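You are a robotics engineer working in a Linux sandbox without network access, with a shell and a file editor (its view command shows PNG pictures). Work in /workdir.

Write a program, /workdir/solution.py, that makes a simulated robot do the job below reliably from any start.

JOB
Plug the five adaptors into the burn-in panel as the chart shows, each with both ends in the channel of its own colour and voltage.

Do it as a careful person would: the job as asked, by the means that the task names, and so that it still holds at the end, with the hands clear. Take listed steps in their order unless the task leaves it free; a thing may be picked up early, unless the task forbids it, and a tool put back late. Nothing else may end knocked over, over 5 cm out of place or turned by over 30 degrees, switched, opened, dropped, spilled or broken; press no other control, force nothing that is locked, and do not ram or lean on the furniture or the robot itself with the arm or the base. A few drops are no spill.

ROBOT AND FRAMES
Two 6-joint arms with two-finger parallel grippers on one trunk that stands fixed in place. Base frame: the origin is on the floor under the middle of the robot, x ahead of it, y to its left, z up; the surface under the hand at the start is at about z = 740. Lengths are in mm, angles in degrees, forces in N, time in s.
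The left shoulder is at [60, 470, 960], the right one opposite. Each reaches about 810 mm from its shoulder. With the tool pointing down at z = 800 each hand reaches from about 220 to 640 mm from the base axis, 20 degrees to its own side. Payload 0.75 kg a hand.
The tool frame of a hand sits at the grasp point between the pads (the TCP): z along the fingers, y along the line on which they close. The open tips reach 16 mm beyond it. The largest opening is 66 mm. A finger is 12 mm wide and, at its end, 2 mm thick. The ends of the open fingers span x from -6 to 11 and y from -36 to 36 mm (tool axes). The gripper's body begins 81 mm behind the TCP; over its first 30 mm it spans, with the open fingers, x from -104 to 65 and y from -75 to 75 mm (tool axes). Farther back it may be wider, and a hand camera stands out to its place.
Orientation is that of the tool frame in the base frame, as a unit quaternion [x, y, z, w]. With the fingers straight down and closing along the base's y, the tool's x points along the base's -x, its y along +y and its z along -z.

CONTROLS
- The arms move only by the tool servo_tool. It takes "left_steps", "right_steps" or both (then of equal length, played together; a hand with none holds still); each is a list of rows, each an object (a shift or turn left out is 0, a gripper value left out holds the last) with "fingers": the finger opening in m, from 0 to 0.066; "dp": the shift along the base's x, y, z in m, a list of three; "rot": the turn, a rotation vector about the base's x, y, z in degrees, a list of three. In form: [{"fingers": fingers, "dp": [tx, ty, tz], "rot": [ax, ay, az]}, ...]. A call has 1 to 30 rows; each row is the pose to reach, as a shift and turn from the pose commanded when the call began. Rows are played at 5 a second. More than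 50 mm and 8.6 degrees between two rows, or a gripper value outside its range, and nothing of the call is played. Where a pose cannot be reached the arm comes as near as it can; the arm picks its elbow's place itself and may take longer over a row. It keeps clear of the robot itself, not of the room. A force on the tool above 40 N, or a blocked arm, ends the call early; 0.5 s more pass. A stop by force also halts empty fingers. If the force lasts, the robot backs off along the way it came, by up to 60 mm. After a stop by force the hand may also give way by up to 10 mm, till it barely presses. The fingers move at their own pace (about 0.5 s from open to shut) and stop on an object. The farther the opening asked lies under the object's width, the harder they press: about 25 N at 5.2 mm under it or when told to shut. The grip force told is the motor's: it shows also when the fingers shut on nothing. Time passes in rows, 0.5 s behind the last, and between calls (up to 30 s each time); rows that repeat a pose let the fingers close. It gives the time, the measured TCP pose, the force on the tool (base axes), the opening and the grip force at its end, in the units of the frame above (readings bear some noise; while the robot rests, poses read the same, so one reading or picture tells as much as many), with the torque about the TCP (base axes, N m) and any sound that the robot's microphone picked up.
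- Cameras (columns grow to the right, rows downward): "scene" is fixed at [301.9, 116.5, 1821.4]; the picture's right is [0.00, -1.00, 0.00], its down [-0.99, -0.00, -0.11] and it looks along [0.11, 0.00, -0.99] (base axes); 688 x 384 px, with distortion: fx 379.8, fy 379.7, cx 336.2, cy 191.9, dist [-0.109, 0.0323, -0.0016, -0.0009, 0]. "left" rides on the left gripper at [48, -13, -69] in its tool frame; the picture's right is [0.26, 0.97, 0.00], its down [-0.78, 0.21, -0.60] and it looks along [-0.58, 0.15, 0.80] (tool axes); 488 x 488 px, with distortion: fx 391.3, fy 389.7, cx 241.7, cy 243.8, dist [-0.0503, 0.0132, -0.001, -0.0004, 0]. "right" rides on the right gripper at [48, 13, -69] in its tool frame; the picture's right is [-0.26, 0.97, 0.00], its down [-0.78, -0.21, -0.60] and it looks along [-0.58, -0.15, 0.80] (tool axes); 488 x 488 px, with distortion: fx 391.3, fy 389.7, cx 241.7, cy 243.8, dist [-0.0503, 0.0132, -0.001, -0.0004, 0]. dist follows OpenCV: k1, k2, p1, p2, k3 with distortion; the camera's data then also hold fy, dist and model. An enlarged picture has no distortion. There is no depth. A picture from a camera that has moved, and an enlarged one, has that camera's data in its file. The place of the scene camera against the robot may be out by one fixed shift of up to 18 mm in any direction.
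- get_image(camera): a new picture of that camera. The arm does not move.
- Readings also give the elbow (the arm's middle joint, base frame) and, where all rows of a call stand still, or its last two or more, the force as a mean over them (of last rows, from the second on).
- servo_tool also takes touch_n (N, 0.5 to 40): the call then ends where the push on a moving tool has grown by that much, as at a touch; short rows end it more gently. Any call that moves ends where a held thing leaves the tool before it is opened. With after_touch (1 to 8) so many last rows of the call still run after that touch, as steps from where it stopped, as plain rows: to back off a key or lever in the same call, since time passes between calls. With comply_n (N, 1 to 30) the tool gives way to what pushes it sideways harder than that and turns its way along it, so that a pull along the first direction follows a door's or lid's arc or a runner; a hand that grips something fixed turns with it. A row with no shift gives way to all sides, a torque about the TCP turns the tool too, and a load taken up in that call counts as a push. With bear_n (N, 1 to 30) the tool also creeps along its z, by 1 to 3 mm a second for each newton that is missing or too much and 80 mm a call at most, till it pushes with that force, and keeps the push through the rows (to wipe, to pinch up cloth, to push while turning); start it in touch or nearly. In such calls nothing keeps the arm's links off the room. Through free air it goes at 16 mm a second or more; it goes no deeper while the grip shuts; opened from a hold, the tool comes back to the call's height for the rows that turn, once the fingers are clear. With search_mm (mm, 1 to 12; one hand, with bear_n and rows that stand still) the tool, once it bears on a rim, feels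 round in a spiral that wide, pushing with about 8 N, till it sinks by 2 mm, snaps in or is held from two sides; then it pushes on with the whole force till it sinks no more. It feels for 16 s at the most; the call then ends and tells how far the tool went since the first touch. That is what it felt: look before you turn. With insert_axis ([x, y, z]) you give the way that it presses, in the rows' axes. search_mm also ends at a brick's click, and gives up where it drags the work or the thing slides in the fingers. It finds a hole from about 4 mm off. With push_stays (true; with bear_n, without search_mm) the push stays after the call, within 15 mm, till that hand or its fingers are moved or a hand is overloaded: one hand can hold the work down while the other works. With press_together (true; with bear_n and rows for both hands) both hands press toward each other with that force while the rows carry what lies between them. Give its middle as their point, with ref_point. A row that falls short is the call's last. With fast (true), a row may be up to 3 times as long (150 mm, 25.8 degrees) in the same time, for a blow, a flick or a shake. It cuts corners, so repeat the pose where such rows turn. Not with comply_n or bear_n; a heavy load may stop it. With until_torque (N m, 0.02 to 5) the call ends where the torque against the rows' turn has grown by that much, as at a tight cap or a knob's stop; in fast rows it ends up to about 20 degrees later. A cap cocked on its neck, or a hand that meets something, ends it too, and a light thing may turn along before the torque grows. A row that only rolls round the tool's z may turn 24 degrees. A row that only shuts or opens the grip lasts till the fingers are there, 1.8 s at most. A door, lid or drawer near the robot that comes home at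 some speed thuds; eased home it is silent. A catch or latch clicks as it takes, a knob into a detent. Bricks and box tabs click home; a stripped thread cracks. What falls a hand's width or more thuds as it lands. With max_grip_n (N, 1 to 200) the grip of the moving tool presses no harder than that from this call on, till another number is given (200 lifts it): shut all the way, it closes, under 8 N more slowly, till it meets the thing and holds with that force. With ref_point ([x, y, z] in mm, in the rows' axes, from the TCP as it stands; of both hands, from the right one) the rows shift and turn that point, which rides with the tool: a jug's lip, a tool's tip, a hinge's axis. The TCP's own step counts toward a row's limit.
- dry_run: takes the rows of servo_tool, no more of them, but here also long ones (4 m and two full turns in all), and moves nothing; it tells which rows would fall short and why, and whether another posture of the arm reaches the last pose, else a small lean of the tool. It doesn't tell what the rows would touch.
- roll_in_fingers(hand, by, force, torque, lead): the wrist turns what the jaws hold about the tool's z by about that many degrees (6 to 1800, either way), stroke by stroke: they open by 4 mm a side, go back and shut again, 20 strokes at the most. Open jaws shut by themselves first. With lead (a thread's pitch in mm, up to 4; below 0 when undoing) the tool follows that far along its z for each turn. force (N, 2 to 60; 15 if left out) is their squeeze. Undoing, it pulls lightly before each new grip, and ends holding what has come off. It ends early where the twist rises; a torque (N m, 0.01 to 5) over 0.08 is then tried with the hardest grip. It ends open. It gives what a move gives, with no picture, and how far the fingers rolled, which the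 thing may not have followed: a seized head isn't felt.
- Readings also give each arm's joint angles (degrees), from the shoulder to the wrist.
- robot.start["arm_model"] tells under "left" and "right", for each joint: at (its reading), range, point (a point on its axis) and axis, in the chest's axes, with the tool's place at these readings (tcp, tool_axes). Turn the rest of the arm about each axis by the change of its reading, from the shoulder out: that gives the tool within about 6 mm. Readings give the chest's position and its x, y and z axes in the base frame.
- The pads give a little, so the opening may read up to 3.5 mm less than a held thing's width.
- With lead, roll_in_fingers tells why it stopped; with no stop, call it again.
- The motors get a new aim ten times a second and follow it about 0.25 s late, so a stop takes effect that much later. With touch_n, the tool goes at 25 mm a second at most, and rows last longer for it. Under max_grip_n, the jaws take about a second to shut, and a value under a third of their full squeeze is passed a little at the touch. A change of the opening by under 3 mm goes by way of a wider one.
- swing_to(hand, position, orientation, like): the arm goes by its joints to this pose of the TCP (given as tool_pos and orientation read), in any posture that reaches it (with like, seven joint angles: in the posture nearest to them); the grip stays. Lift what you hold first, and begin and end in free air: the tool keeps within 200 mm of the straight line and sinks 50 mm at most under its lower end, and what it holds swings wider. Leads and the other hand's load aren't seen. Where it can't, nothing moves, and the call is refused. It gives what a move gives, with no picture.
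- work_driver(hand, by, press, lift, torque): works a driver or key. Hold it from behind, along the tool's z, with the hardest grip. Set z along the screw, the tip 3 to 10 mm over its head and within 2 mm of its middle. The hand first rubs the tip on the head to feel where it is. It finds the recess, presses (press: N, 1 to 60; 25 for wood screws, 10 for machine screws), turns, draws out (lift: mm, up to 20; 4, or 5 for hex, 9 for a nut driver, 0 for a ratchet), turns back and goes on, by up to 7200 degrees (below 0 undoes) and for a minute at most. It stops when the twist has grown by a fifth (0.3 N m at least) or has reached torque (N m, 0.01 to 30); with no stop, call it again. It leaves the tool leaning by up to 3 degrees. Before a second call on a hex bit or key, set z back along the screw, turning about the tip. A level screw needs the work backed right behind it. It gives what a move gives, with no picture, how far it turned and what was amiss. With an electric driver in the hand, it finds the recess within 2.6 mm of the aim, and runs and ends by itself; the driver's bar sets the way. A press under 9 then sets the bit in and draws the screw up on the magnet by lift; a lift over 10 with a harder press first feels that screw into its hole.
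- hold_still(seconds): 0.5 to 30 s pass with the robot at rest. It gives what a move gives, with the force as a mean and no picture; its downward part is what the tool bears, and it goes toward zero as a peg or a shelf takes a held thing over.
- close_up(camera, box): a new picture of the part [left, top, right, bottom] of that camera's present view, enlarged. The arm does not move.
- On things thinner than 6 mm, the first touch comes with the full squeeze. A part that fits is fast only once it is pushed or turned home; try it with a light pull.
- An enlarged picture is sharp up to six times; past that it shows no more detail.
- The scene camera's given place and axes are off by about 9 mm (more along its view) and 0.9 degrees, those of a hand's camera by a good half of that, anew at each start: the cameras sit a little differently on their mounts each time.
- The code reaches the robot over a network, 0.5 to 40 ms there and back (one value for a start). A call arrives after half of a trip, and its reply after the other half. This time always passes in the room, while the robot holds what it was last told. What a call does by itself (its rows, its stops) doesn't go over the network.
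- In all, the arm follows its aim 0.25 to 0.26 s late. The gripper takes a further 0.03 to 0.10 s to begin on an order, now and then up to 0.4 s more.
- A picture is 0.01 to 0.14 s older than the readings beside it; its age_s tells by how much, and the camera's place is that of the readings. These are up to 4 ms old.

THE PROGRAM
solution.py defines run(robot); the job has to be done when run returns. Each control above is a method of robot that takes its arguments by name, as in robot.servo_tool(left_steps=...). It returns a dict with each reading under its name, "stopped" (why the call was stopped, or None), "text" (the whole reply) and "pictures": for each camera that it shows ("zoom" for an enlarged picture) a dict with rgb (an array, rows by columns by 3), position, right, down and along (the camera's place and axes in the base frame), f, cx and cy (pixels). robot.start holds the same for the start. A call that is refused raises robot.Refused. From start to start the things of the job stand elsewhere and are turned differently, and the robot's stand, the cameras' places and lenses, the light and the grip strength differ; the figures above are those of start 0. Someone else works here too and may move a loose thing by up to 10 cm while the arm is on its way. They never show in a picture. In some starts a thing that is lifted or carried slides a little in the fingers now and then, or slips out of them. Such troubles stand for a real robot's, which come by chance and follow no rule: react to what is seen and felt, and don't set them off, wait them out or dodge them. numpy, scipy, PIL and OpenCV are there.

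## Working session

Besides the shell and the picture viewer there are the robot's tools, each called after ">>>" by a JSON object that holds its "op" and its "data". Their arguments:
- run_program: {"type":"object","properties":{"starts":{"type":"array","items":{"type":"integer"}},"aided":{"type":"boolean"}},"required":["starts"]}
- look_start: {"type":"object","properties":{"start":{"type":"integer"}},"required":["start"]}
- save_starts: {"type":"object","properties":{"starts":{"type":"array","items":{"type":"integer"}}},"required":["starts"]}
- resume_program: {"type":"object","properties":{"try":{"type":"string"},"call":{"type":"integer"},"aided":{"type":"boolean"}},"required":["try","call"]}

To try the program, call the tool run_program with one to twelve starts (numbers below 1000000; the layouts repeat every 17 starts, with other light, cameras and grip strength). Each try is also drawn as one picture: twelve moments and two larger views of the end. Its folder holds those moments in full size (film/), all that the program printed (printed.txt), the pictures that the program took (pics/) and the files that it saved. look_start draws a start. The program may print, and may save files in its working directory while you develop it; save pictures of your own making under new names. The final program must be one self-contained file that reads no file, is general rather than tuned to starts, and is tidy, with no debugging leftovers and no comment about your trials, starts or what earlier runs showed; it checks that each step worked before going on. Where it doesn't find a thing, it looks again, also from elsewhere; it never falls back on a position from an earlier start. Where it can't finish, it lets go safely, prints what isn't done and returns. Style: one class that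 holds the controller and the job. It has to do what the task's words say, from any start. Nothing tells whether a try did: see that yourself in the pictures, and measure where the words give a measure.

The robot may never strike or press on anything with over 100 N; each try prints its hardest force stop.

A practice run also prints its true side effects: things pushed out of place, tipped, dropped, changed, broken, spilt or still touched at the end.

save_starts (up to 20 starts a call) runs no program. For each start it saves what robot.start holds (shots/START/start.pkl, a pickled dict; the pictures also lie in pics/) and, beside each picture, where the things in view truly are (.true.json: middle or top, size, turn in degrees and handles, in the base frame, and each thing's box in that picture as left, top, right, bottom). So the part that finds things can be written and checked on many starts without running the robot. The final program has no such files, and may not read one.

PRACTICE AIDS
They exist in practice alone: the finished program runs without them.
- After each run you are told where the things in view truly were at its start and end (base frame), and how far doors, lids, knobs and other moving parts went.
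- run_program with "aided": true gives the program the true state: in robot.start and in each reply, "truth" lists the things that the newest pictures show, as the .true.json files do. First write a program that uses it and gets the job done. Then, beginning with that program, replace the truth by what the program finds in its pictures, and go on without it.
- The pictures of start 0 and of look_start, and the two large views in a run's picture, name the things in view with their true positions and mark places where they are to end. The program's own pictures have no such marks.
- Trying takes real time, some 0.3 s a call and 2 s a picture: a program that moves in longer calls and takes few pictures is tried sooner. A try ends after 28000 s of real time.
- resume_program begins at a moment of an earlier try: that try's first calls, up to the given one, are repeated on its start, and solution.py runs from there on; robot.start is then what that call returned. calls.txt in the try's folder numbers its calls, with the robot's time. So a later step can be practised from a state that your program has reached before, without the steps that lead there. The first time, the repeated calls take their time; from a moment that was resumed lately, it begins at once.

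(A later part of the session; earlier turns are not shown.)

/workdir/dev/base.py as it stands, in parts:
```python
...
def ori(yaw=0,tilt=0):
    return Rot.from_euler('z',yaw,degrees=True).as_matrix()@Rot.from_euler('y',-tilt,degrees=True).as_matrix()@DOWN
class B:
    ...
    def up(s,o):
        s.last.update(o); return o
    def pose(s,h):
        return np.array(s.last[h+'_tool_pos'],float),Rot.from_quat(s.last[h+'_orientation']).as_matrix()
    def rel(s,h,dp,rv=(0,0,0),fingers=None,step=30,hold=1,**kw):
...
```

View /workdir/v/a.png

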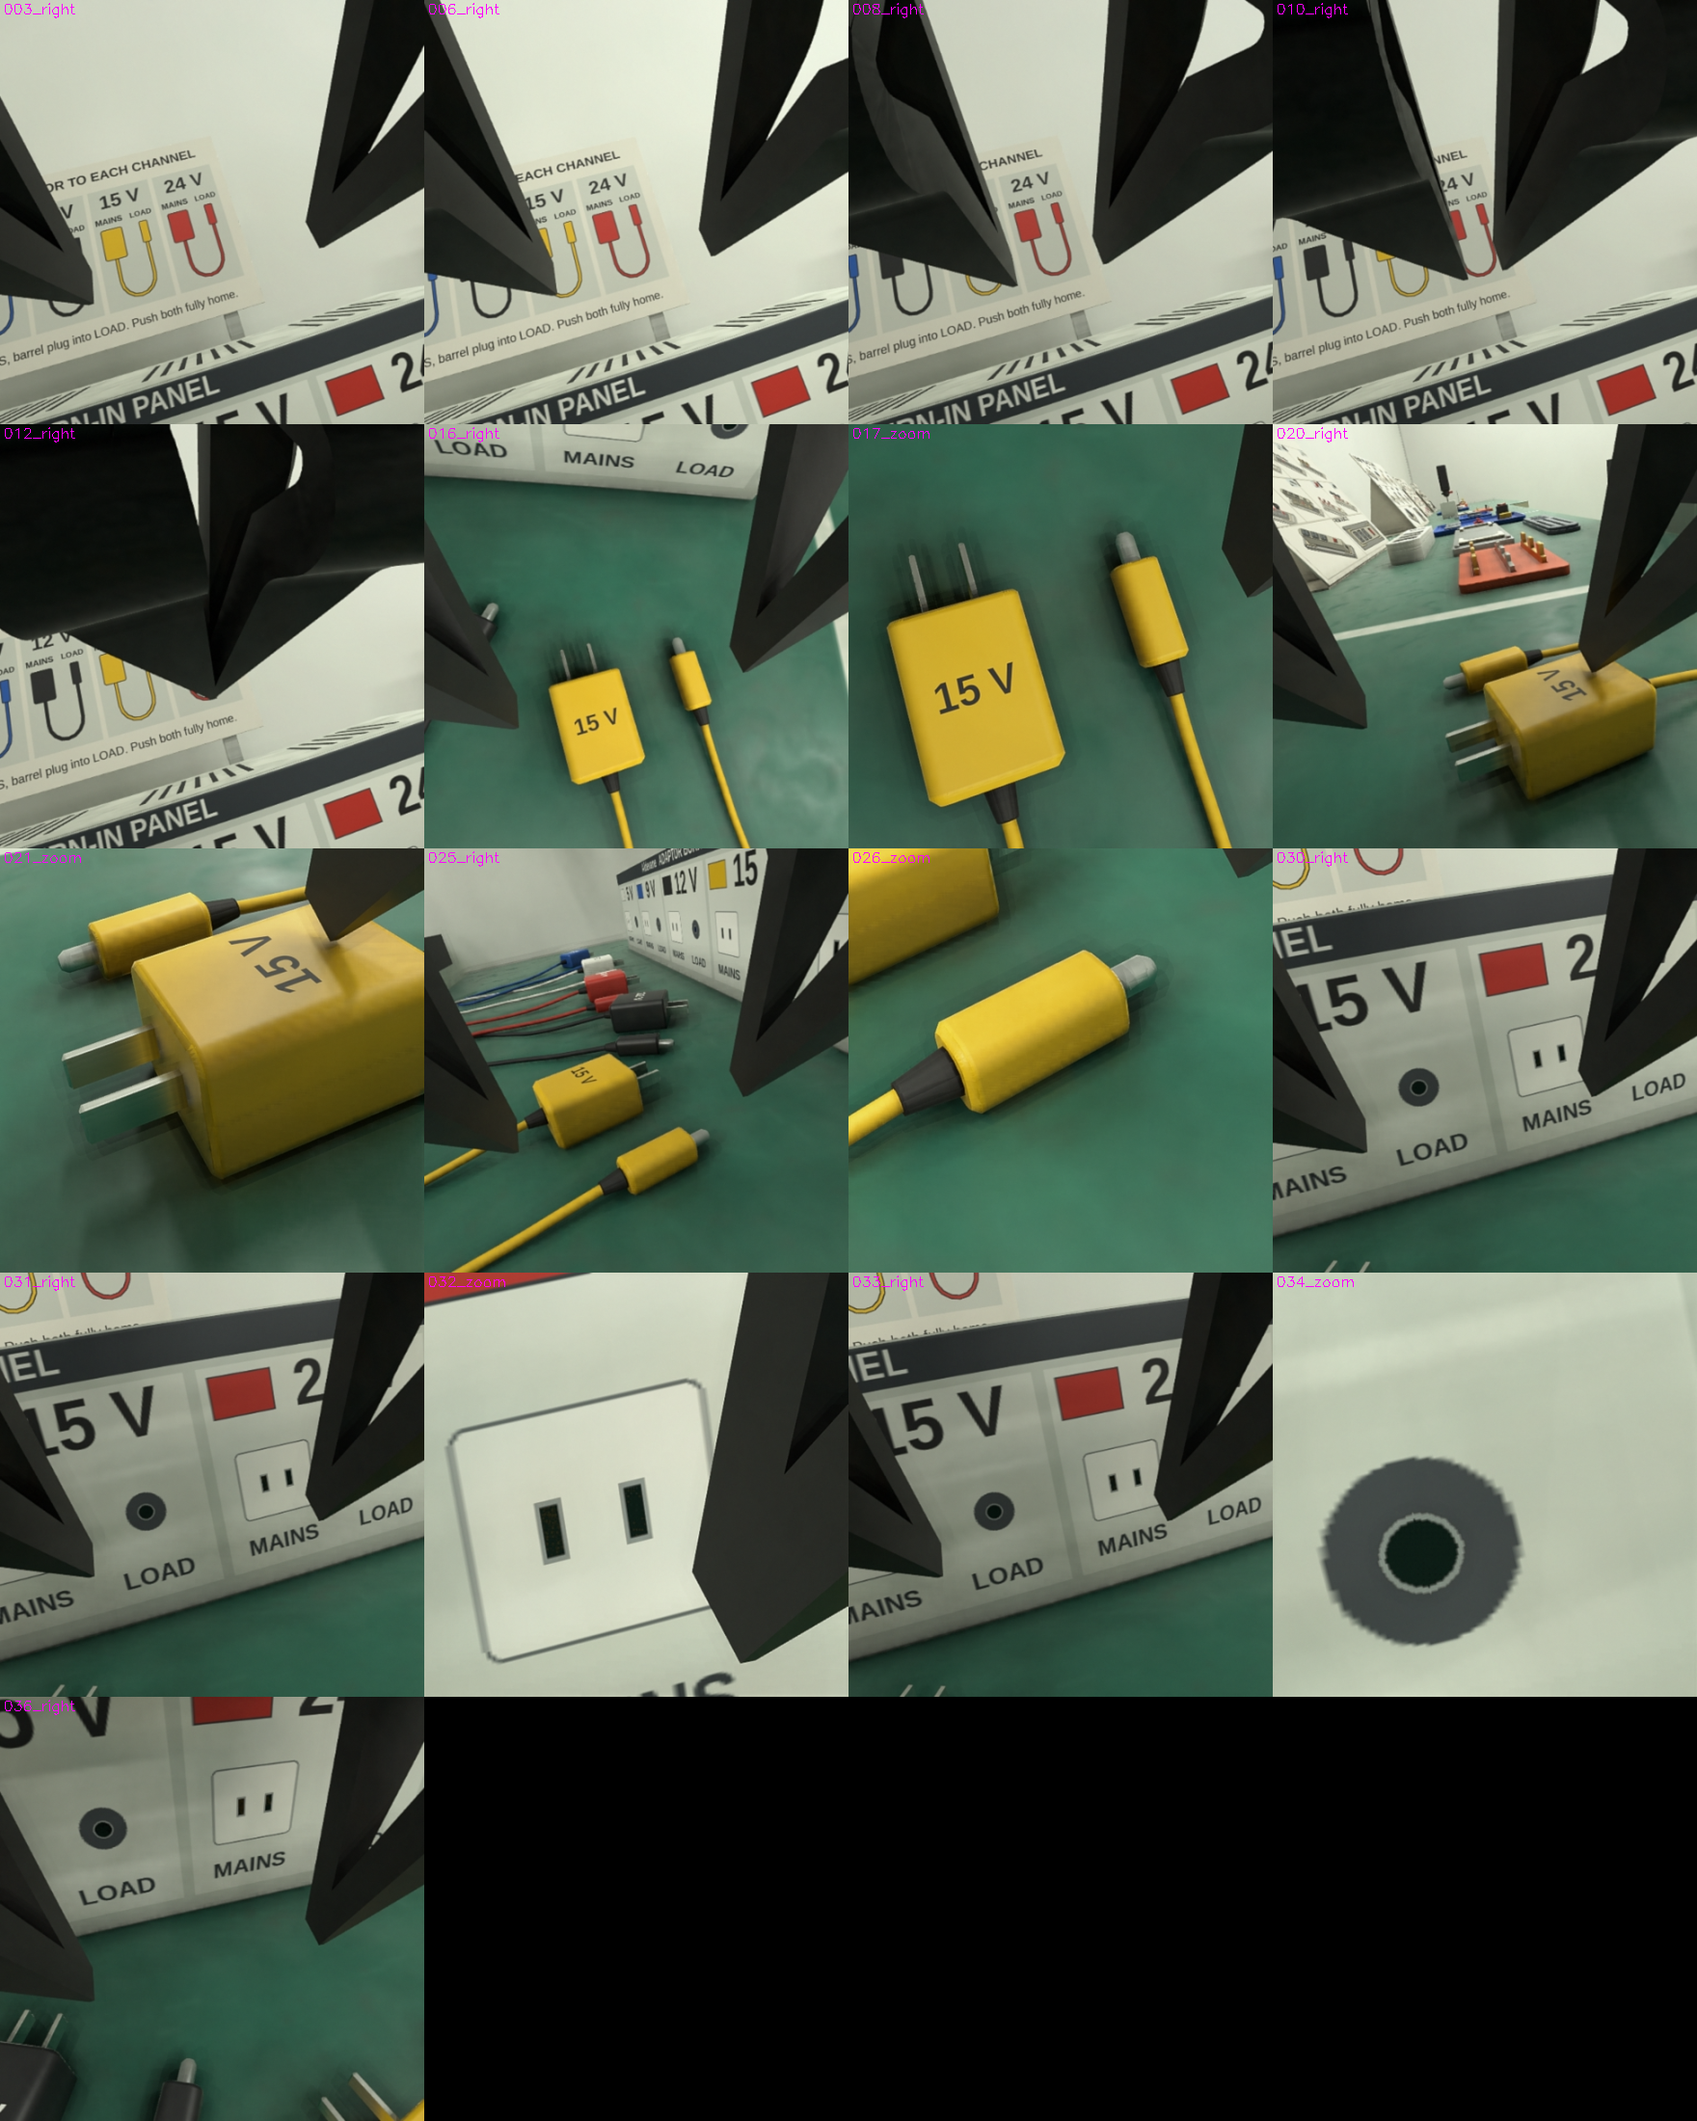

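```bash
cd /workdir; cat > dev/kin.py <<'E'
import numpy as np
from scipy.spatial.transform import Rotation as Rot
J6=[0,1,3,4,5,6]
class Kin:
    def __init__(s,start,h):
        m=start['arm_model'][h]
        s.at=np.radians(np.array(m['at'])[J6]); s.pt=np.array(m['point'])[J6]+start['chest position']
        s.ax=np.array(m['axis'])[J6]; s.ax/=np.linalg.norm(s.ax,axis=1)[:,None]
        s.tcp=np.array(m['tcp'])+start['chest position']; s.R=Rot.from_matrix(np.array(m['tool_axes']).T).as_matrix()
    def fk(s,q):
        R=np.eye(3); t=np.zeros(3); A=[];P=[]
        for a,p,d in zip(s.ax,s.pt,q-s.at):
            A.append(R@a);P.append(R@p+t)
            r=Rot.from_rotvec(a*d).as_matrix()
            t=t+R@(p-r@p); R=R@r
        p=R@s.tcp+t; A=np.array(A);P=np.array(P)
        return p,R@s.R,np.vstack([np.cross(A,p-P).T,A.T])
    def ik(s,p,R,q):
        q=q.copy()
        for _ in range(30):
            p1,R1,J=s.fk(q)
            e=np.r_[p-p1,Rot.from_matrix(R@R1.T).as_rotvec()]
            d=np.linalg.solve(J,e); q+=d*min(1,.3/max(np.abs(d).max(),1e-9))
            if np.abs(d).max()<1e-7: break
        return q
E
python3 - <<'E'
import sys; sys.path.insert(0,'dev')
from kin import *
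import pickle
st=pickle.load(open('shots/0/start.pkl','rb'))
k=Kin(st,'right')
for f in ('003','004'):
  for tag,cam,box,o in pickle.load(open(f'runs/{f}_start0/log.pkl','rb')):
    if 'right_tool_pos' not in o: print(list(o)); break
    q=np.radians(np.array(o['right_joint angles'])[J6]); p,R,J=k.fk(q)
    print(np.round(p-o['right_tool_pos'],1),np.round(Rot.from_matrix(R@Rot.from_quat(o['right_orientation']).as_matrix().T).as_rotvec(degrees=True),2))
E
```

```text
['stopped', 'text', 'taken', 'truth', 'pictures']
['stopped', 'text', 'taken', 'pictures']
```

```bash
cd /workdir; cat dev/base.py dev/kin.py > solution.py; cat >> solution.py <<'E'
def run(robot):
    b=B(robot); rec=[]
    rng=np.random.default_rng(0)
    for h,spots in (('right',[[480,-100,830],[480,100,830]]),('left',[[480,400,830],[480,150,830]])):
        k=Kin(robot.start,h)
        cp,cR=b.pose(h)
        def cmd(p,R,tag,**kw):
            nonlocal cp,cR
            o=b.rel(h,p-cp,Rot.from_matrix(R@cR.T).as_rotvec(degrees=True),**kw)
            cp,cR=p,R
            rec.append((h,tag,cp,cR,{a:v for a,v in o.items() if a.startswith(h)}))
        for sp in spots:
            cmd(np.array(sp,float),ori(0,20),'big')
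            q0=k.ik(cp,cR,np.radians(np.array(b.last[h+'_joint angles'])[J6]))
            for j in range(6):
                amp=[1,1,1,3,3,3][j]
                for a in (1.5,.75,0,-.75,-1.5,0):
                    q=q0.copy(); q[j]+=np.radians(a*amp)
                    p,R,_=k.fk(q); cmd(p,R,('j',j,a*amp),hold=0)
            o=b.up(robot.hold_still(seconds=3)); rec.append((h,'hold',cp,cR,{a:v for a,v in o.items() if a.startswith(h)}))
        cmd(np.array([350,-200 if h=='right' else 300,1000.]),ori(0,0),'big')
    pickle.dump((robot.start,rec),open('rec.pkl','wb'))
E
```

```text
(no output)
```

>>> {"op": "run_program", "data": {"starts": [3]}}

```text
start 3: the program ran to its end; ended at 138 s after 154 calls; force stops 0; side effects: none; picture: runs/005_start3/film.png
truly, at the start (base frame, mm): adaptor lead middle [360.0, 270.0, 743.0]; mains adaptor middle [492.0, 297.0, 752.0], turned -90.0 degrees; barrel plug middle [496.0, 245.0, 746.0], turned -90.0 degrees; adaptor lead middle [324.0, 384.0, 743.0]; mains adaptor middle [453.0, 420.0, 752.0], turned -86.0 degrees; barrel plug middle [461.0, 369.0, 746.0], turned -86.0 degrees; adaptor lead middle [341.0, -20.0, 743.0]; mains adaptor middle [473.0, 6.0, 752.0], turned -90.0 degrees; barrel plug middle [477.0, -46.0, 746.0], turned -90.0 degrees; adaptor lead middle [270.0, -134.0, 743.0]; mains adaptor middle [402.0, -107.0, 752.0], turned -90.0 degrees; barrel plug middle [406.0, -159.0, 746.0], turned -90.0 degrees; adaptor lead middle [336.0, 130.0, 743.0]; mains adaptor middle [471.0, 127.0, 752.0], turned -103.0 degrees; barrel plug middle [463.0, 75.0, 746.0], turned -103.0 degrees
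truly, at the end (base frame, mm): adaptor lead middle [360.0, 270.0, 743.0]; mains adaptor middle [492.0, 297.0, 752.0], turned -90.0 degrees; barrel plug middle [496.0, 245.0, 746.0], turned -90.0 degrees; adaptor lead middle [324.0, 384.0, 743.0]; mains adaptor middle [453.0, 420.0, 752.0], turned -86.0 degrees; barrel plug middle [461.0, 369.0, 746.0], turned -86.0 degrees; adaptor lead middle [341.0, -20.0, 743.0]; mains adaptor middle [473.0, 6.0, 752.0], turned -90.0 degrees; barrel plug middle [477.0, -46.0, 746.0], turned -90.0 degrees; adaptor lead middle [270.0, -134.0, 743.0]; mains adaptor middle [402.0, -107.0, 752.0], turned -90.0 degrees; barrel plug middle [406.0, -159.0, 746.0], turned -90.0 degrees; adaptor lead middle [336.0, 130.0, 743.0]; mains adaptor middle [471.0, 127.0, 752.0], turned -103.0 degrees; barrel plug middle [463.0, 75.0, 746.0], turned -103.0 degrees; bus bar middle [358.0, -375.0, 755.0], turned -90.0 degrees
```

```bash
cd /workdir; python3 - <<'E'
import sys; sys.path.insert(0,'dev')
from kin import *
import pickle
np.set_printoptions(suppress=True,linewidth=200,precision=2)
st,rec=pickle.load(open('runs/005_start3/rec.pkl','rb'))
for i,(h,tag,cp,cR,o) in enumerate(rec):
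    if not (i<38 or tag in('big','hold')): continue
    k=Kin(st,h)
    q=np.radians(np.array(o[h+'_joint angles'])[J6]); p,R,J=k.fk(q)
    Rm=Rot.from_quat(o[h+'_orientation']).as_matrix(); pm=np.array(o[h+'_tool_pos'])
    qm=k.ik(pm,Rm,q); qc=k.ik(cp,cR,q)
    J[:3]/=1000
    tau=J.T@np.r_[o[h+'_contact_force'],o[h+'_torque']]
    print(h[0],tag,np.degrees(qm),'c-m',np.degrees(qc-qm),'tau',tau, ('fkerr',p-pm) if tag=='big' else '')
E
```

```text
r big [ 46.11  39.25  76.58 -17.57  50.78  55.5 ] c-m [ 0.37  1.48 -1.47 -0.84  0.82  0.83] tau [-0.33 -1.22 -0.89 -0.18 -0.16  0.03] ('fkerr', array([-0.09, -0.74, -0.09]))
r ('j', 0, 1.5) [ 47.6   39.29  76.78 -17.78  50.51  55.67] c-m [ 0.37  1.44 -1.67 -0.63  1.09  0.66] tau [-0.04 -0.37 -0.1  -0.08  0.02 -0.04] 
r ('j', 0, 0.75) [ 47.18  39.29  76.76 -17.79  50.55  55.59] c-m [ 0.05  1.44 -1.65 -0.62  1.04  0.74] tau [ 0.19 -1.18 -0.84 -0.06 -0.2   0.01] 
r ('j', 0, 0) [ 46.33  39.35  76.99 -17.81  50.23  55.53] c-m [ 0.15  1.38 -1.88 -0.6   1.36  0.81] tau [-0.09 -0.67 -0.56 -0.09 -0.19  0.  ] 
r ('j', 0, -0.75) [ 45.69  39.28  77.01 -17.69  50.35  55.5 ] c-m [ 0.04  1.45 -1.9  -0.72  1.25  0.83] tau [ 0.3  -0.47 -0.72 -0.02 -0.4  -0.03] 
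r ('j', 0, -1.5) [ 44.92  39.35  76.95 -17.62  50.49  55.37] c-m [ 0.06  1.38 -1.84 -0.79  1.11  0.96] tau [-0.33  0.    0.18 -0.13  0.12 -0.05] 
r ('j', 0, 0) [ 46.06  39.36  76.91 -17.62  50.9   55.39] c-m [ 0.42  1.37 -1.8  -0.79  0.7   0.94] tau [-0.31  0.21  0.97 -0.03  0.6  -0.04] 
r ('j', 1, 1.5) [ 46.07  40.58  77.03 -17.58  50.66  55.7 ] c-m [ 0.41  1.65 -1.92 -0.83  0.93  0.63] tau [ 0.19 -0.91 -0.37 -0.06  0.06 -0.07] 
r ('j', 1, 0.75) [ 46.09  40.63  77.04 -17.61  50.83  55.49] c-m [ 0.39  0.85 -1.93 -0.8   0.76  0.84] tau [-0.16  0.64  0.82  0.01  0.39  0.01] 
r ('j', 1, 0) [ 46.09  40.6   77.07 -17.49  50.9   55.41] c-m [ 0.39  0.13 -1.96 -0.92  0.7   0.92] tau [ 0.16  1.09  0.57  0.1  -0.01 -0.03] 
r ('j', 1, -0.75) [ 46.08  40.05  77.05 -17.4   50.86  55.29] c-m [ 0.4  -0.07 -1.94 -1.01  0.74  1.04] tau [ 0.12  1.31  0.22  0.04 -0.26 -0.02] 
r ('j', 1, -1.5) [ 46.1   39.41  76.96 -17.48  51.04  55.35] c-m [ 0.38 -0.18 -1.85 -0.93  0.56  0.98] tau [-0.68  1.66  0.41 -0.19 -0.23 -0.07] 
r ('j', 1, 0) [ 46.07  39.4   76.97 -17.8   50.77  55.77] c-m [ 0.41  1.33 -1.86 -0.61  0.82  0.56] tau [-0.54 -0.36  0.27 -0.15  0.42  0.01] 
r ('j', 2, 1.5) [ 46.1   39.35  78.47 -17.87  50.3   55.74] c-m [ 0.38  1.38 -1.86 -0.54  1.29  0.59] tau [-0.35 -0.84 -1.06 -0.23 -0.38 -0.01] 
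r ('j', 2, 0.75) [ 46.09  39.39  78.07 -17.75  50.82  55.66] c-m [ 0.39  1.34 -2.21 -0.66  0.78  0.67] tau [-0.36 -0.19  1.4  -0.01  1.04 -0.04] 
r ('j', 2, 0) [ 46.11  39.38  77.47 -17.71  50.51  55.51] c-m [ 0.36  1.35 -2.36 -0.71  1.09  0.82] tau [-0.09  0.04  0.79  0.13  0.6   0.09] 
r ('j', 2, -0.75) [ 46.13  39.44  76.46 -17.76  50.91  55.62] c-m [ 0.35  1.29 -2.1  -0.65  0.69  0.71] tau [-0.48  0.82  2.06  0.08  1.22  0.02] 
r ('j', 2, -1.5) [ 46.13  39.5   76.   -17.58  50.75  55.37] c-m [ 0.35  1.22 -2.39 -0.83  0.85  0.96] tau [-0.62  0.3   1.62  0.01  1.19  0.03] 
r ('j', 2, 0) [ 46.13  39.39  76.6  -17.72  50.55  55.54] c-m [ 0.34  1.33 -1.49 -0.69  1.04  0.79] tau [-0.11 -1.01 -1.05 -0.17 -0.4  -0.02] 
r ('j', 3, 4.5) [ 46.17  39.43  76.72 -13.87  50.66  56.01] c-m [ 0.31  1.3  -1.61 -0.04  0.93  0.33] tau [-0.39 -0.95 -1.07 -0.2  -0.4   0.01] 
r ('j', 3, 2.25) [ 46.08  39.45  76.8  -15.41  50.87  55.6 ] c-m [ 0.39  1.28 -1.69 -0.75  0.73  0.73] tau [-0.51 -0.31  0.08 -0.11  0.2   0.01] 
r ('j', 3, 0) [ 46.15  39.47  76.76 -17.52  50.81  55.79] c-m [ 0.33  1.26 -1.66 -0.9   0.78  0.54] tau [-0.3   0.17  0.65  0.04  0.39  0.05] 
r ('j', 3, -2.25) [ 46.14  39.48  76.8  -19.88  50.58  55.62] c-m [ 0.34  1.25 -1.7  -0.78  1.01  0.71] tau [-0.17 -0.84 -0.79 -0.1  -0.28  0.03] 
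r ('j', 3, -4.5) [ 46.13  39.5   76.73 -22.21  50.8   55.69] c-m [ 0.35  1.23 -1.62 -0.71  0.8   0.65] tau [ 0.27 -0.71 -0.64  0.02 -0.17  0.03] 
r ('j', 3, 0) [ 46.15  39.46  76.86 -18.19  50.67  55.62] c-m [ 0.32  1.26 -1.76 -0.22  0.92  0.71] tau [-0.36  0.05  0.55 -0.12  0.36 -0.07] 
r ('j', 4, 4.5) [ 46.17  39.49  77.21 -18.03  54.56  55.73] c-m [ 0.31  1.24 -2.1  -0.38  1.53  0.6 ] tau [ 0.26 -1.13 -1.45 -0.15 -0.72 -0.04] 
r ('j', 4, 2.25) [ 46.14  39.44  77.33 -18.03  53.23  55.79] c-m [ 0.34  1.28 -2.22 -0.38  0.62  0.54] tau [-0.43 -0.12  0.51 -0.05  0.5   0.02] 
r ('j', 4, 0) [ 46.17  39.48  77.25 -17.78  50.75  55.67] c-m [ 0.31  1.25 -2.14 -0.63  0.85  0.66] tau [-0.13 -0.19 -0.05 -0.07  0.1   0.02] 
r ('j', 4, -2.25) [ 46.12  39.46  77.31 -17.82  48.41  55.63] c-m [ 0.36  1.26 -2.2  -0.59  0.93  0.7 ] tau [ 0.3  -0.07  0.45  0.18  0.36  0.02] 
r ('j', 4, -4.5) [ 46.18  39.49  77.27 -17.85  46.19  55.67] c-m [ 0.3   1.23 -2.16 -0.56  0.91  0.66] tau [0.1  0.32 0.84 0.13 0.52 0.04] 
r ('j', 4, 0) [ 46.15  39.47  77.28 -18.06  50.39  55.64] c-m [ 0.33  1.25 -2.17 -0.35  1.2   0.7 ] tau [-0.22  0.01  0.5   0.    0.34 -0.03] 
r ('j', 5, 4.5) [ 46.12  39.46  77.31 -17.98  50.47  59.86] c-m [ 0.35  1.27 -2.2  -0.43  1.13  0.98] tau [ 0.2  -0.15  0.31 -0.    0.33 -0.06] 
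r ('j', 5, 2.25) [ 46.13  39.46  77.3  -18.05  50.35  58.18] c-m [ 0.34  1.27 -2.2  -0.36  1.24  0.4 ] tau [0.01 0.28 0.87 0.09 0.51 0.01] 
r ('j', 5, 0) [ 46.17  39.51  77.2  -17.87  50.63  55.97] c-m [ 0.31  1.22 -2.09 -0.54  0.96  0.36] tau [-0.18  0.18  0.98  0.12  0.62  0.06] 
r ('j', 5, -2.25) [ 46.18  39.56  77.09 -17.76  50.79  53.45] c-m [ 0.3   1.16 -1.98 -0.65  0.8   0.63] tau [-0.15  0.15  0.51  0.02  0.37  0.03] 
r ('j', 5, -4.5) [ 46.18  39.48  77.25 -17.83  50.59  51.67] c-m [ 0.3   1.25 -2.14 -0.58  1.01  0.16] tau [0.23 0.51 1.09 0.22 0.55 0.06] 
r ('j', 5, 0) [ 46.15  39.51  77.18 -17.7   50.7   55.04] c-m [ 0.32  1.22 -2.07 -0.71  0.9   1.29] tau [-0.17 -0.19  0.05 -0.14  0.16 -0.07] 
r hold [ 46.18  39.55  77.12 -17.71  50.75  55.17] c-m [ 0.3   1.18 -2.01 -0.7   0.85  1.16] tau [ 0.26 -0.29 -0.12 -0.04  0.05 -0.07] 
r big [ 54.52  71.69  15.55 -15.91  81.96  54.74] c-m [ 3.71 -0.26  0.55  0.5  -0.04  3.81] tau [-0.65  0.25  0.64 -0.19  0.98  0.07] ('fkerr', array([ 0.05, -0.15,  0.21]))
r hold [ 54.03  46.31  66.26 -16.77  56.39  60.79] c-m [  4.2   25.12 -50.16   1.36  25.54  -2.24] tau [ 0.69 -0.47 -1.02  0.11 -0.64  0.  ] 
r big [ 33.83  -0.59 101.48   0.8   79.05  33.52] c-m [  9.16   8.57 -10.07  -0.77   1.58   9.42] tau [ 0.08 -0.11 -1.88  0.04 -1.27  0.05] ('fkerr', array([ 0.38, -0.73,  0.1 ]))
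l big [ 11.43  16.47 118.33  -7.77  25.92  17.09] c-m [-0.23  0.74 -0.78 -0.94 -0.03  1.25] tau [ 0.09 -0.7  -0.36  0.01 -0.02 -0.02] ('fkerr', array([-0.09, -0.14, -0.12]))
l hold [ 10.92  16.7  118.48  -7.96  25.55  17.35] c-m [ 0.28  0.51 -0.94 -0.75  0.34  0.98] tau [ 0.08 -0.74 -0.1  -0.04  0.11 -0.04] 
l big [ 42.28  34.03  88.59 -19.36  44.59  54.21] c-m [-0.03  0.47 -1.79  0.51  0.65 -0.26] tau [-0.57  0.04  1.28 -0.02  0.84 -0.03] ('fkerr', array([-0.07, -0.47,  0.2 ]))
l hold [ 42.25  34.26  88.13 -19.46  44.39  54.13] c-m [-0.    0.24 -1.33  0.62  0.84 -0.19] tau [ 0.51 -0.29  0.22  0.14  0.11 -0.03] 
l big [ 30.75  -2.75 105.52  -0.07  77.32  30.48] c-m [-0.44 -0.42 -0.2   0.1   0.56 -0.23] tau [ 0.36  0.05 -1.57  0.16 -1.13  0.05] ('fkerr', array([ 0.17, -0.37,  0.34]))
```

```bash
cd /workdir; cat > dev/fing0.py <<'E'
import pickle,numpy as np,cv2
from scipy.spatial.transform import Rotation as Rot
np.set_printoptions(suppress=True,linewidth=200,precision=1)
L=pickle.load(open('runs/004_start0/log.pkl','rb'))
def K(p): return np.array([[p['f'],0,p['cx']],[0,p.get('fy',p['f']),p['cy']],[0,0,1]])
def D(p): return np.array(p.get('dist',np.zeros(5)),float)
Rc=np.array([[-0.26, 0.97, 0.00],[-0.78, -0.21, -0.60],[-0.58, -0.15, 0.80]]); Rc=Rot.from_matrix(Rc).as_matrix(); c=np.array([48,13,-69.])
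out=[]
for i,w in enumerate((66,45,25,10)):
    p=L[i][3]['pictures']['right']
    row=[]
    for sgn in (-1,1):
        xs=np.arange(-45,45,.2); zs=np.arange(-50,25,.2)
        X,Z=np.meshgrid(xs,zs); P=np.stack([X,X*0+sgn*w/2,Z],-1).reshape(-1,3)
        Q=(P-c)@Rc.T; ok=(np.abs(Q[:,0])<Q[:,2]*.8)&(np.abs(Q[:,1])<Q[:,2]*.8)
        uv=cv2.projectPoints(Q,np.zeros(3),np.zeros(3),K(p),D(p))[0].reshape(-1,2); uv[~ok]=-10
        uv=uv.reshape(*X.shape,2).astype(np.float32)
        im=cv2.remap(p['rgb'][:,:,::-1],uv[...,0],uv[...,1],cv2.INTER_CUBIC)
        im=(255*(im/255.)**.5).astype(np.uint8)
        for x in range(-40,45,10): cv2.line(im,((x+45)*5,0),((x+45)*5,999),(0,0,255) if x==0 else (200,150,0),1)
        for z in range(-50,25,10): cv2.line(im,(0,(z+50)*5),(999,(z+50)*5),(0,0,255) if z==0 else (200,150,0),1)
        row.append(im)
    out.append(np.vstack(row))
cv2.imwrite('v/a.png',np.hstack(out[:3]))
E
python3 dev/fing0.py
```

```text
(no output)
```

View /workdir/v/a.png

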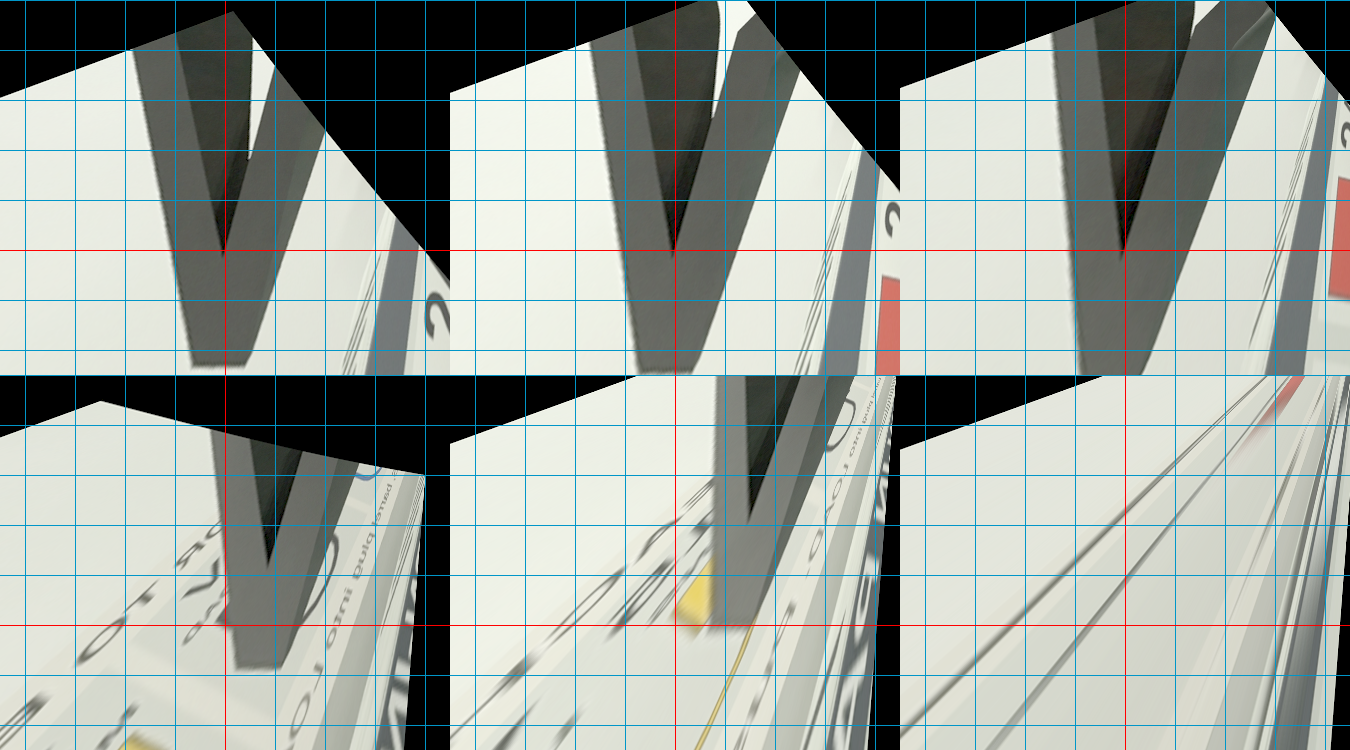

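```bash
cd /workdir; cat > dev/vis.py <<'E'
import numpy as np, cv2, pickle
from types import SimpleNamespace as NS
from scipy.spatial.transform import Rotation as Rot
np.set_printoptions(suppress=True,linewidth=200,precision=2)
def frame(p=(0,0,0),R=np.eye(3)):
    T=np.eye(4); T[:3,:3]=R; T[:3,3]=p; return T
def turn(v): return cv2.Rodrigues(np.radians(np.array(v,float)))[0]
def twist(x): return frame(x[:3],turn(x[3:6]))
def untwist(T): return np.r_[T[:3,3],Rot.from_matrix(T[:3,:3]).as_rotvec(degrees=True)]
inv=np.linalg.inv
def carry(T,P): return np.asarray(P,float)@T[:3,:3].T+T[:3,3]
def make_view(p):
    K=np.array([[p['f'],0,p['cx']],[0,p.get('fy',p['f']),p['cy']],[0,0,1.]])
    rgb=np.asarray(p['rgb'])
    if p.get('dist') is not None:
        m=cv2.initUndistortRectifyMap(K,np.array(p['dist'],float),None,K,rgb.shape[1::-1],cv2.CV_32FC1)
        rgb=cv2.remap(rgb,*m,cv2.INTER_CUBIC,borderMode=cv2.BORDER_REPLICATE)
    R=Rot.from_matrix(np.array([p['right'],p['down'],p['along']]).T).as_matrix()
    return NS(rgb=rgb.astype(np.float32),K=K,read=frame(p['position'],R))
def pixels(v,T,P):
    Q=carry(T,P); z=np.maximum(Q[...,2:],5.)
    return Q[...,:2]/z*[v.K[0,0],v.K[1,1]]+v.K[:2,2]
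def sample(img,uv):
    uv=uv.astype(np.float32)
    return cv2.remap(img,uv[...,0],uv[...,1],cv2.INTER_LINEAR,borderMode=cv2.BORDER_REPLICATE)
def inside(v,uv,m=3):
    return ((uv>m)&(uv<np.array(v.rgb.shape[1::-1])-1-m)).all(-1)
def profiles(img,uv,n,reach):
    s=np.arange(-reach,reach+.1,.5); t=n[:,::-1]*[1,-1]
    return s,sum(sample(img,uv[:,None]+s[None,:,None]*n[:,None]+k*t[:,None]) for k in (-1,0,1))/3
def peaks(s,score):
    i=np.clip(score.argmax(1),1,len(s)-2); k=np.arange(len(i))
    a,b,c=score[k,i-1],score[k,i],score[k,i+1]
    top=(b>=a)&(b>=c)
    return s[i]+.25*np.clip((a-c)/np.minimum(a-2*b+c,-1e-9),-1,1),np.where(top,b,0)
def panel_edges(g):
    rows=[]
    def line(a,b,kind,step=4.):
        a,b=np.array(a,float),np.array(b,float); L=np.linalg.norm(b-a); n=max(1,round(L/step)) if not isinstance(step,int) else step
        for f in (np.arange(n)+.5)/n: rows.append([*(a+(b-a)*f),*((b-a)/L),kind])
    def rect(y0,y1,z0,z1,kind,cut,ny,nz):
        line((y0+cut,z0),(y1-cut,z0),kind,ny); line((y1,z0+cut),(y1,z1-cut),kind,nz)
        line((y1-cut,z1),(y0+cut,z1),kind,ny); line((y0,z1-cut),(y0,z0+cut),kind,nz)
    for k in range(5):
        y=(2-k)*g['pitch']+30; z=g['h']
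        rect(y-g['pw']+g['py'],y+g['pw']+g['py'],z-g['ph']+g['pz'],z+g['ph']+g['pz'],1,3,8,8)
        rect(y+g['s0'],y+g['s1'],z+g['s2'],z+g['s3'],1 if k==0 else 0,1.5,6,4)
        for s in (-1,1): rect(y+s*g['sl']-g['sw'],y+s*g['sl']+g['sw'],z-g['sh'],z+g['sh'],0,.8,1,3)
        for a in np.arange(20)*np.pi/10:
            rows.append([y-g['jy']+g['jr']*np.cos(a),z+g['jz']+g['jr']*np.sin(a),-np.sin(a),np.cos(a),0])
    line((-310,g['b0']),(310,g['b0']),0,80); line((310,g['bot']),(-310,g['bot']),0,60)
    r=np.array(rows); o=0*r[:,0]
    return np.c_[o,r[:,:2]],np.c_[o,r[:,2:4]],r[:,4]
G=dict(pitch=125,h=55,pw=19,ph=17,py=0,pz=0,s0=-4.4,s1=26,s2=35.2,s3=54.4,sl=6.35,sw=1.4,sh=3.9,jy=60,jz=0,jr=9.2,b0=118,bot=0)
from scipy.ndimage import gaussian_filter1d as gf
def panel_marks(v,T,model,reach,hidden=None):
    P,D,kind=model
    uv=pixels(v,T,P); t=pixels(v,T,P+D*.1)-uv; t/=np.linalg.norm(t,axis=1)[:,None]+1e-9
    n=t[:,::-1]*[1,-1]; n=n*np.sign(((pixels(v,T,P+.1*np.c_[0*kind,D[:,2],-D[:,1]])-uv)*n).sum(1))[:,None]
    ok=inside(v,uv)&(carry(T,P)[:,2]>20)
    if hidden is not None: ok&=sample(hidden,uv[None])[0]==0
    idx=np.flatnonzero(ok); uv,n=uv[idx],n[idx]
    if not len(idx): return idx,n,uv,idx>0
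    s,pr=profiles(v.rgb.min(2),uv,n,reach+3)
    lv=pr.max(1,keepdims=True)+10
    sc=np.where(kind[idx,None]==0,gf(pr,2,axis=1,order=1)*8,gf(pr,2,axis=1,order=2)*40)/lv
    sc=sc*np.exp(-.3*(s/reach)**2)
    off,st=peaks(s[5:-5],sc[:,5:-5])
    return idx,n,uv+n*off[:,None],st>np.where(kind[idx]==0,.12,.05)
def adjust(res,x,sig,scale,its=4):
    x=np.array(x,float); sig=np.array(sig,float)
    for _ in range(its):
        r=res(x); J=np.array([(res(x+e*.01)-r)*100 for e in np.eye(len(x))]).T
        w=1/(1+(r/scale)**2)**2/scale**2
        H=J.T@(J*w[:,None])+np.diag(sig**-2.)
        x=x-np.linalg.solve(H,J.T@(w*r)+x/sig**2)
    return x,res(x),H
def track_panel(v,C,model,sig,reaches,hidden=None,pivot=(0,0,100)):
    A=C@frame(pivot); B=frame(-np.array(pivot,float)); x=np.zeros(6)
    for reach in reaches:
        idx,n,tg,ok=panel_marks(v,inv(A@twist(x)@B),model,reach,hidden)
        if ok.sum()<10: return C,0,0,None
        P=model[0][idx[ok]]
        x,r,H=adjust(lambda x:((pixels(v,inv(A@twist(x)@B),P)-tg[ok])*n[ok]).sum(1),x,sig,max(.6,reach/4))
    good=np.abs(r)<1
    return A@twist(x)@B,good.sum(),good.sum()/len(idx),(idx[ok][good],n[ok][good],tg[ok][good])
def template(g,res):
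    ys=np.arange(32,-86,-res); zs=np.arange(128,22,-res); Y,Z=np.meshgrid(ys,zs); Z=Z-g['h']
    t=np.full(Y.shape,.8,np.float32)
    t[(abs(Y)<g['pw'])&(abs(Z)<g['ph'])]=.9
    t[(abs(abs(Y)-g['sl'])<g['sw'])&(abs(Z)<g['sh'])]=.1
    t[np.hypot(Y+g['jy'],Z)<g['jr']]=.2
    t[(Y>g['s0'])&(Y<g['s1'])&(Z>g['s2'])&(Z<g['s3'])]=.2
    t[(Y<-20)&(Y>-72)&(Z>35)&(Z<56)]=.6
    t[Z+g['h']>g['b0']]=.2
    return cv2.GaussianBlur(t,(0,0),1.5/res),np.array([[0,ys[j],zs[i]] for i,j in((0,0),(0,-1),(-1,-1),(-1,0))])
def find_panel(v,g,model,hidden=None,x0=550):
    res=1.5; tp,corners=template(g,res); out=[]
    h,w=tp.shape
    for dx in (-40,-15,15,45):
      for roll in (-4,0,4):
        Y,Z=np.meshgrid(np.arange(480,-480,-res),np.arange(140,-140,-res))
        P=carry(frame((x0+dx,150,805),turn((roll,0,0))),np.stack([0*Y,Y,Z],-1))
        uv=pixels(v,inv(v.read),P); im=sample(v.rgb.min(2),uv)*inside(v,uv,0)
        m=cv2.matchTemplate(cv2.GaussianBlur(im.astype(np.float32),(0,0),1),tp,cv2.TM_CCOEFF_NORMED)
        m[cv2.erode(inside(v,uv,0).astype(np.uint8),np.ones((h,w)),anchor=(0,0))[:m.shape[0],:m.shape[1]]==0]=0
        i,j=np.unravel_index(m.argmax(),m.shape)
        out.append((m[i,j],np.array([uv[i+a,j+b] for a,b in((0,0),(0,w-1),(h-1,w-1),(h-1,0))]),P[i,j]))
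    out.sort(key=lambda a:-a[0]); best=(None,0,0,None)
    for sc,uv,p in out[:4]:
        k=int(np.clip(round((140+280+32-p[1])/125),0,4))
        P=corners+[0,(2-k)*g['pitch']+30,0]
        C=frame(P[0]-p)@v.read
        A=frame(P.mean(0))
        x,r,H=adjust(lambda x:(pixels(v,inv(C)@A@twist(x)@inv(A),P)-uv).ravel(),np.zeros(6),[30,30,30,4,4,4],4)
        C=A@inv(twist(x))@inv(A)@C
        r=track_panel(v,C,model,[20,20,20,4,4,4],(8,8,6,5,4,3,2),hidden,(0,0,250))
        if r[1]>best[1]: best=r
    return best
def draw(v,uvs,k=2):
    im=cv2.resize(np.clip(v.rgb[:,:,::-1],0,255).astype(np.uint8),None,fx=k,fy=k,interpolation=cv2.INTER_CUBIC)
    for uv,col in uvs:
        for p in uv:
            if np.abs(p).max()<2000: cv2.circle(im,(int((p[0]+.5)*k*8),int((p[1]+.5)*k*8)),8,col,-1,cv2.LINE_AA,3)
    return cv2.rotate(im,cv2.ROTATE_180)
E
cat > dev/ba.py <<'E'
from vis import *
from scipy.optimize import least_squares
import time
views=[]
for i in range(17):
    s=pickle.load(open(f'../shots/{i}/start.pkl','rb'))
    for c in ('left','right'): views.append((f'{i}{c}',make_view(s['pictures'][c])))
for f in ('003','004'):
    for i,(tag,cam,box,o) in enumerate(pickle.load(open(f'../runs/{f}_start0/log.pkl','rb'))):
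        if cam!='scene' and box is None and tag!='f': views.append((f'{f}_{i}',make_view(o['pictures'][cam])))
g=dict(G); model=panel_edges(g); fits=[]
for nm,v in views:
    t=time.time(); C,n,fr,m=find_panel(v,g,model)
    if C is None: print(nm,'none'); continue
    print(nm,n,round(fr,2),untwist(v.read@inv(C)),round(time.time()-t,1))
    if fr>.55 and n>100: fits.append([nm,v,C,m])
pickle.dump(fits,open('fits.pkl','wb'))
E
cd dev; python3 ba.py
```

```text
0left 173 0.65 [522.52 140.97 702.31   4.6    2.98  -0.51] 0.7
0right 236 0.89 [519.32 154.86 733.16   1.9    1.11   3.89] 0.6
1left 355 0.8 [534.53 140.05 729.75   1.48   1.35  -0.62] 0.6
1right 294 0.94 [562.24 136.16 749.9   -0.57  -4.21  -0.3 ] 0.6
2left 230 0.67 [547.   111.86 734.7   -1.12  -1.64  -0.88] 0.6
2right 273 0.95 [529.09 146.57 744.56   2.64   0.29  -0.66] 0.6
3left 233 0.74 [551.43 132.38 727.53   2.1   -0.94   0.06] 0.7
3right 312 0.89 [553.32 100.07 738.83  -2.86  -2.13  -1.99] 0.7
4left 308 0.98 [528.89 138.34 726.17  -0.28   3.55   2.16] 0.7
4right 221 0.83 [549.95 128.47 736.44  -1.56  -3.05   2.72] 0.6
5left 291 0.82 [555.12 132.13 741.11   1.44  -2.66   0.39] 0.6
5right 274 0.83 [547.2  125.65 733.88  -0.46  -2.34   0.24] 0.6
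6left 353 0.83 [552.69 114.36 739.92   1.31  -2.85  -3.53] 0.6
6right 239 0.87 [541.77 130.2  733.32   0.97   0.22  -1.19] 0.6
7left 165 0.72 [516.95 157.54 706.66   5.7    1.63  -1.86] 0.6
7right 217 0.89 [527.81 162.49 753.11   3.57  -1.12   1.59] 0.6
8left 213 0.75 [554.62 137.33 733.81   1.99  -1.6    0.84] 0.6
8right 260 0.93 [552.22 120.93 750.66  -1.09  -3.26  -1.74] 0.6
9left 332 0.79 [519.95 105.25 726.36  -2.39   1.96  -0.62] 0.6
9right 239 0.83 [529.01 127.6  740.18  -0.06   0.05   2.09] 0.6
10left 310 0.9 [561.31 111.58 741.43  -0.64  -2.75   0.88] 0.6
10right 268 0.9 [540.61 141.88 741.41   0.05  -1.66   2.32] 0.6
11left 223 0.71 [547.57 125.36 737.58  -0.44  -0.6    1.62] 0.6
11right 235 0.89 [540.79 112.88 719.35  -4.    -1.52   1.89] 0.6
12left 308 0.86 [547.08 133.55 725.59   2.51  -1.09  -2.52] 0.6
12right 266 0.9 [574.56 145.06 754.02   0.45  -5.95  -0.59] 0.6
13left 291 0.81 [545.73 130.56 724.11  -1.07   0.15   3.96] 0.6
13right 239 0.83 [567.95 116.08 741.4   -0.59  -2.84  -4.11] 0.6
14left 304 0.86 [557.68 138.78 734.6    3.22  -2.94  -0.9 ] 0.6
14right 322 0.99 [524.71 126.12 727.63   0.53   2.38  -1.89] 0.6
15left 280 0.77 [539.61 125.63 728.18   0.93  -0.27  -2.31] 0.6
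15right 268 0.9 [564.15 131.73 757.92   0.61  -5.41  -1.97] 0.6
16left 204 0.75 [538.6  121.67 730.75  -0.06  -0.38   0.25] 0.6
16right 238 0.88 [525.92 139.75 732.79   1.41   1.02   1.18] 0.6
003_0 227 0.87 [532.83 138.32 730.19   0.13  -0.5    2.41] 0.6
003_1 58 0.32 [559.37 172.79 731.87   0.03  -2.53   1.84] 0.6
003_3 85 0.34 [569.09 116.81 733.2   -1.62  -5.75   0.69] 0.6
003_5 10 0.06 [511.18 197.38 659.12   3.75  -1.29  -1.29] 0.4
003_6 269 0.78 [542.72 146.87 721.14   3.32  -1.07  -0.75] 0.6
003_7 183 0.58 [565.17 146.53 736.19   3.18  -1.99   1.23] 0.7
004_5 11 0.08 [494.94 170.45 671.73   2.86   0.03   1.26] 0.5
004_7 none
004_9 229 0.44 [537.75 165.1  753.49   1.96  -1.01   0.95] 0.7
004_11 43 0.29 [590.83 173.96 735.16  -0.92  -4.55   1.16] 0.6
004_12 42 0.28 [591.05 173.98 735.15  -0.93  -4.72   1.13] 0.6
004_14 42 0.28 [590.8  174.03 735.24  -0.94  -4.51   1.16] 0.6
004_16 38 0.26 [563.47 191.1  674.4    1.15   2.53   4.88] 0.6
```

```bash
cd /workdir/dev; cat > ba2.py <<'E'
from vis import *
from scipy.optimize import least_squares
from scipy.sparse import lil_matrix
fits=[f for f in pickle.load(open('fits.pkl','rb'))]
g=dict(G); model=panel_edges(g)
ref=[f for f in fits if f[0]=='003_0'][0]
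for f,ids in (('003',(1,3,4)),('004',(11,16))):
    L=pickle.load(open(f'../runs/{f}_start0/log.pkl','rb'))
    for i in ids:
        v=make_view(list(L[i][3]['pictures'].values())[0]); best=(None,0)
        for dy in (-8,0,8):
          for dz in (-8,0,8):
            r=track_panel(v,frame((0,dy,dz))@ref[2]@inv(ref[1].read)@v.read,model,[10,10,10,3,3,3],(20,14,10,8,6,4,3,2))
            if r[1]>best[1]: best=r
        print(f,i,best[1:3],untwist(v.read@inv(best[0])))
        if best[2]>.5: fits.append([f+str(i),v,best[0],best[3]])
keys=[k for k in g if k not in('pitch','h')]
for it in range(3):
    model=panel_edges(g)
    for f in fits:
        f[2],n,fr,f[3]=track_panel(f[1],f[2],model,[10,10,10,3,3,3],(3,2,2))
    def res(x):
        gg=dict(g,**dict(zip(keys,x))); P=panel_edges(gg)[0]; out=[]
        for i,f in enumerate(fits):
            idx,n,tg=f[3]; C=f[2]@twist(x[len(keys)+6*i:][:6])
            out.append(((pixels(f[1],inv(C),P[idx])-tg)*n).sum(1))
        return np.concatenate(out)
    x0=np.r_[[g[k] for k in keys],np.zeros(6*len(fits))]
    S=lil_matrix((len(res(x0)),len(x0)));S[:,:len(keys)]=1;a=0
    for i,f in enumerate(fits): S[a:a+len(f[3][0]),len(keys)+6*i:len(keys)+6*i+6]=1; a+=len(f[3][0])
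    r=least_squares(res,x0,jac_sparsity=S,loss='soft_l1',f_scale=.3,x_scale='jac',max_nfev=30)
    g.update(zip(keys,r.x)); print({k:round(float(v),2) for k,v in g.items()},r.fun.std())
    for i,f in enumerate(fits): f[2]=f[2]@twist(r.x[len(keys)+6*i:][:6])
pickle.dump((g,fits),open('fits2.pkl','wb'))
P=panel_edges(g)[0]
cv2.imwrite('../v/a.png',np.hstack([draw(f[1],[(pixels(f[1],inv(f[2]),P),(0,0,255)),(f[3][2],(0,255,0))]) for f in (fits[-1],fits[-4])]))
E
python3 ba2.py
```

```text
003 1 (np.int64(143), np.float64(0.6383928571428571)) [542.55 132.16 731.84  -0.29  -0.64   1.27]
003 3 (np.int64(113), np.float64(0.4977973568281938)) [548.43 123.26 731.11  -1.59  -2.02   0.75]
003 4 (np.int64(129), np.float64(0.5536480686695279)) [538.88 123.6  732.01  -1.71   6.11   0.43]
004 11 (np.int64(110), np.float64(0.6077348066298343)) [545.59 125.25 730.87  -1.15  -0.8    0.73]
004 16 (np.int64(85), np.float64(0.7203389830508474)) [534.   134.84 740.21   1.39   0.39   2.49]
{'pitch': 125.0, 'h': 55.0, 'pw': 19.13, 'ph': 17.2, 'py': -0.14, 'pz': 0.14, 's0': -4.89, 's1': 25.5, 's2': 34.62, 's3': 53.92, 'sl': 6.38, 'sw': 1.69, 'sh': 4.01, 'jy': 60.4, 'jz': 0.28, 'jr': 8.97, 'b0': 117.16, 'bot': 1.61} 0.21685526077214792
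{'pitch': 125.0, 'h': 55.0, 'pw': 19.14, 'ph': 17.14, 'py': -0.15, 'pz': 0.13, 's0': -5.01, 's1': 25.38, 's2': 34.45, 's3': 53.76, 'sl': 6.38, 'sw': 1.74, 'sh': 4.01, 'jy': 60.47, 'jz': 0.31, 'jr': 8.94, 'b0': 116.89, 'bot': 1.99} 0.1890417488494996
{'pitch': 125.0, 'h': 55.0, 'pw': 19.15, 'ph': 17.12, 'py': -0.17, 'pz': 0.12, 's0': -5.05, 's1': 25.34, 's2': 34.4, 's3': 53.71, 'sl': 6.38, 'sw': 1.74, 'sh': 4.01, 'jy': 60.5, 'jz': 0.31, 'jr': 8.93, 'b0': 116.82, 'bot': 2.1} 0.18732456558439725
```

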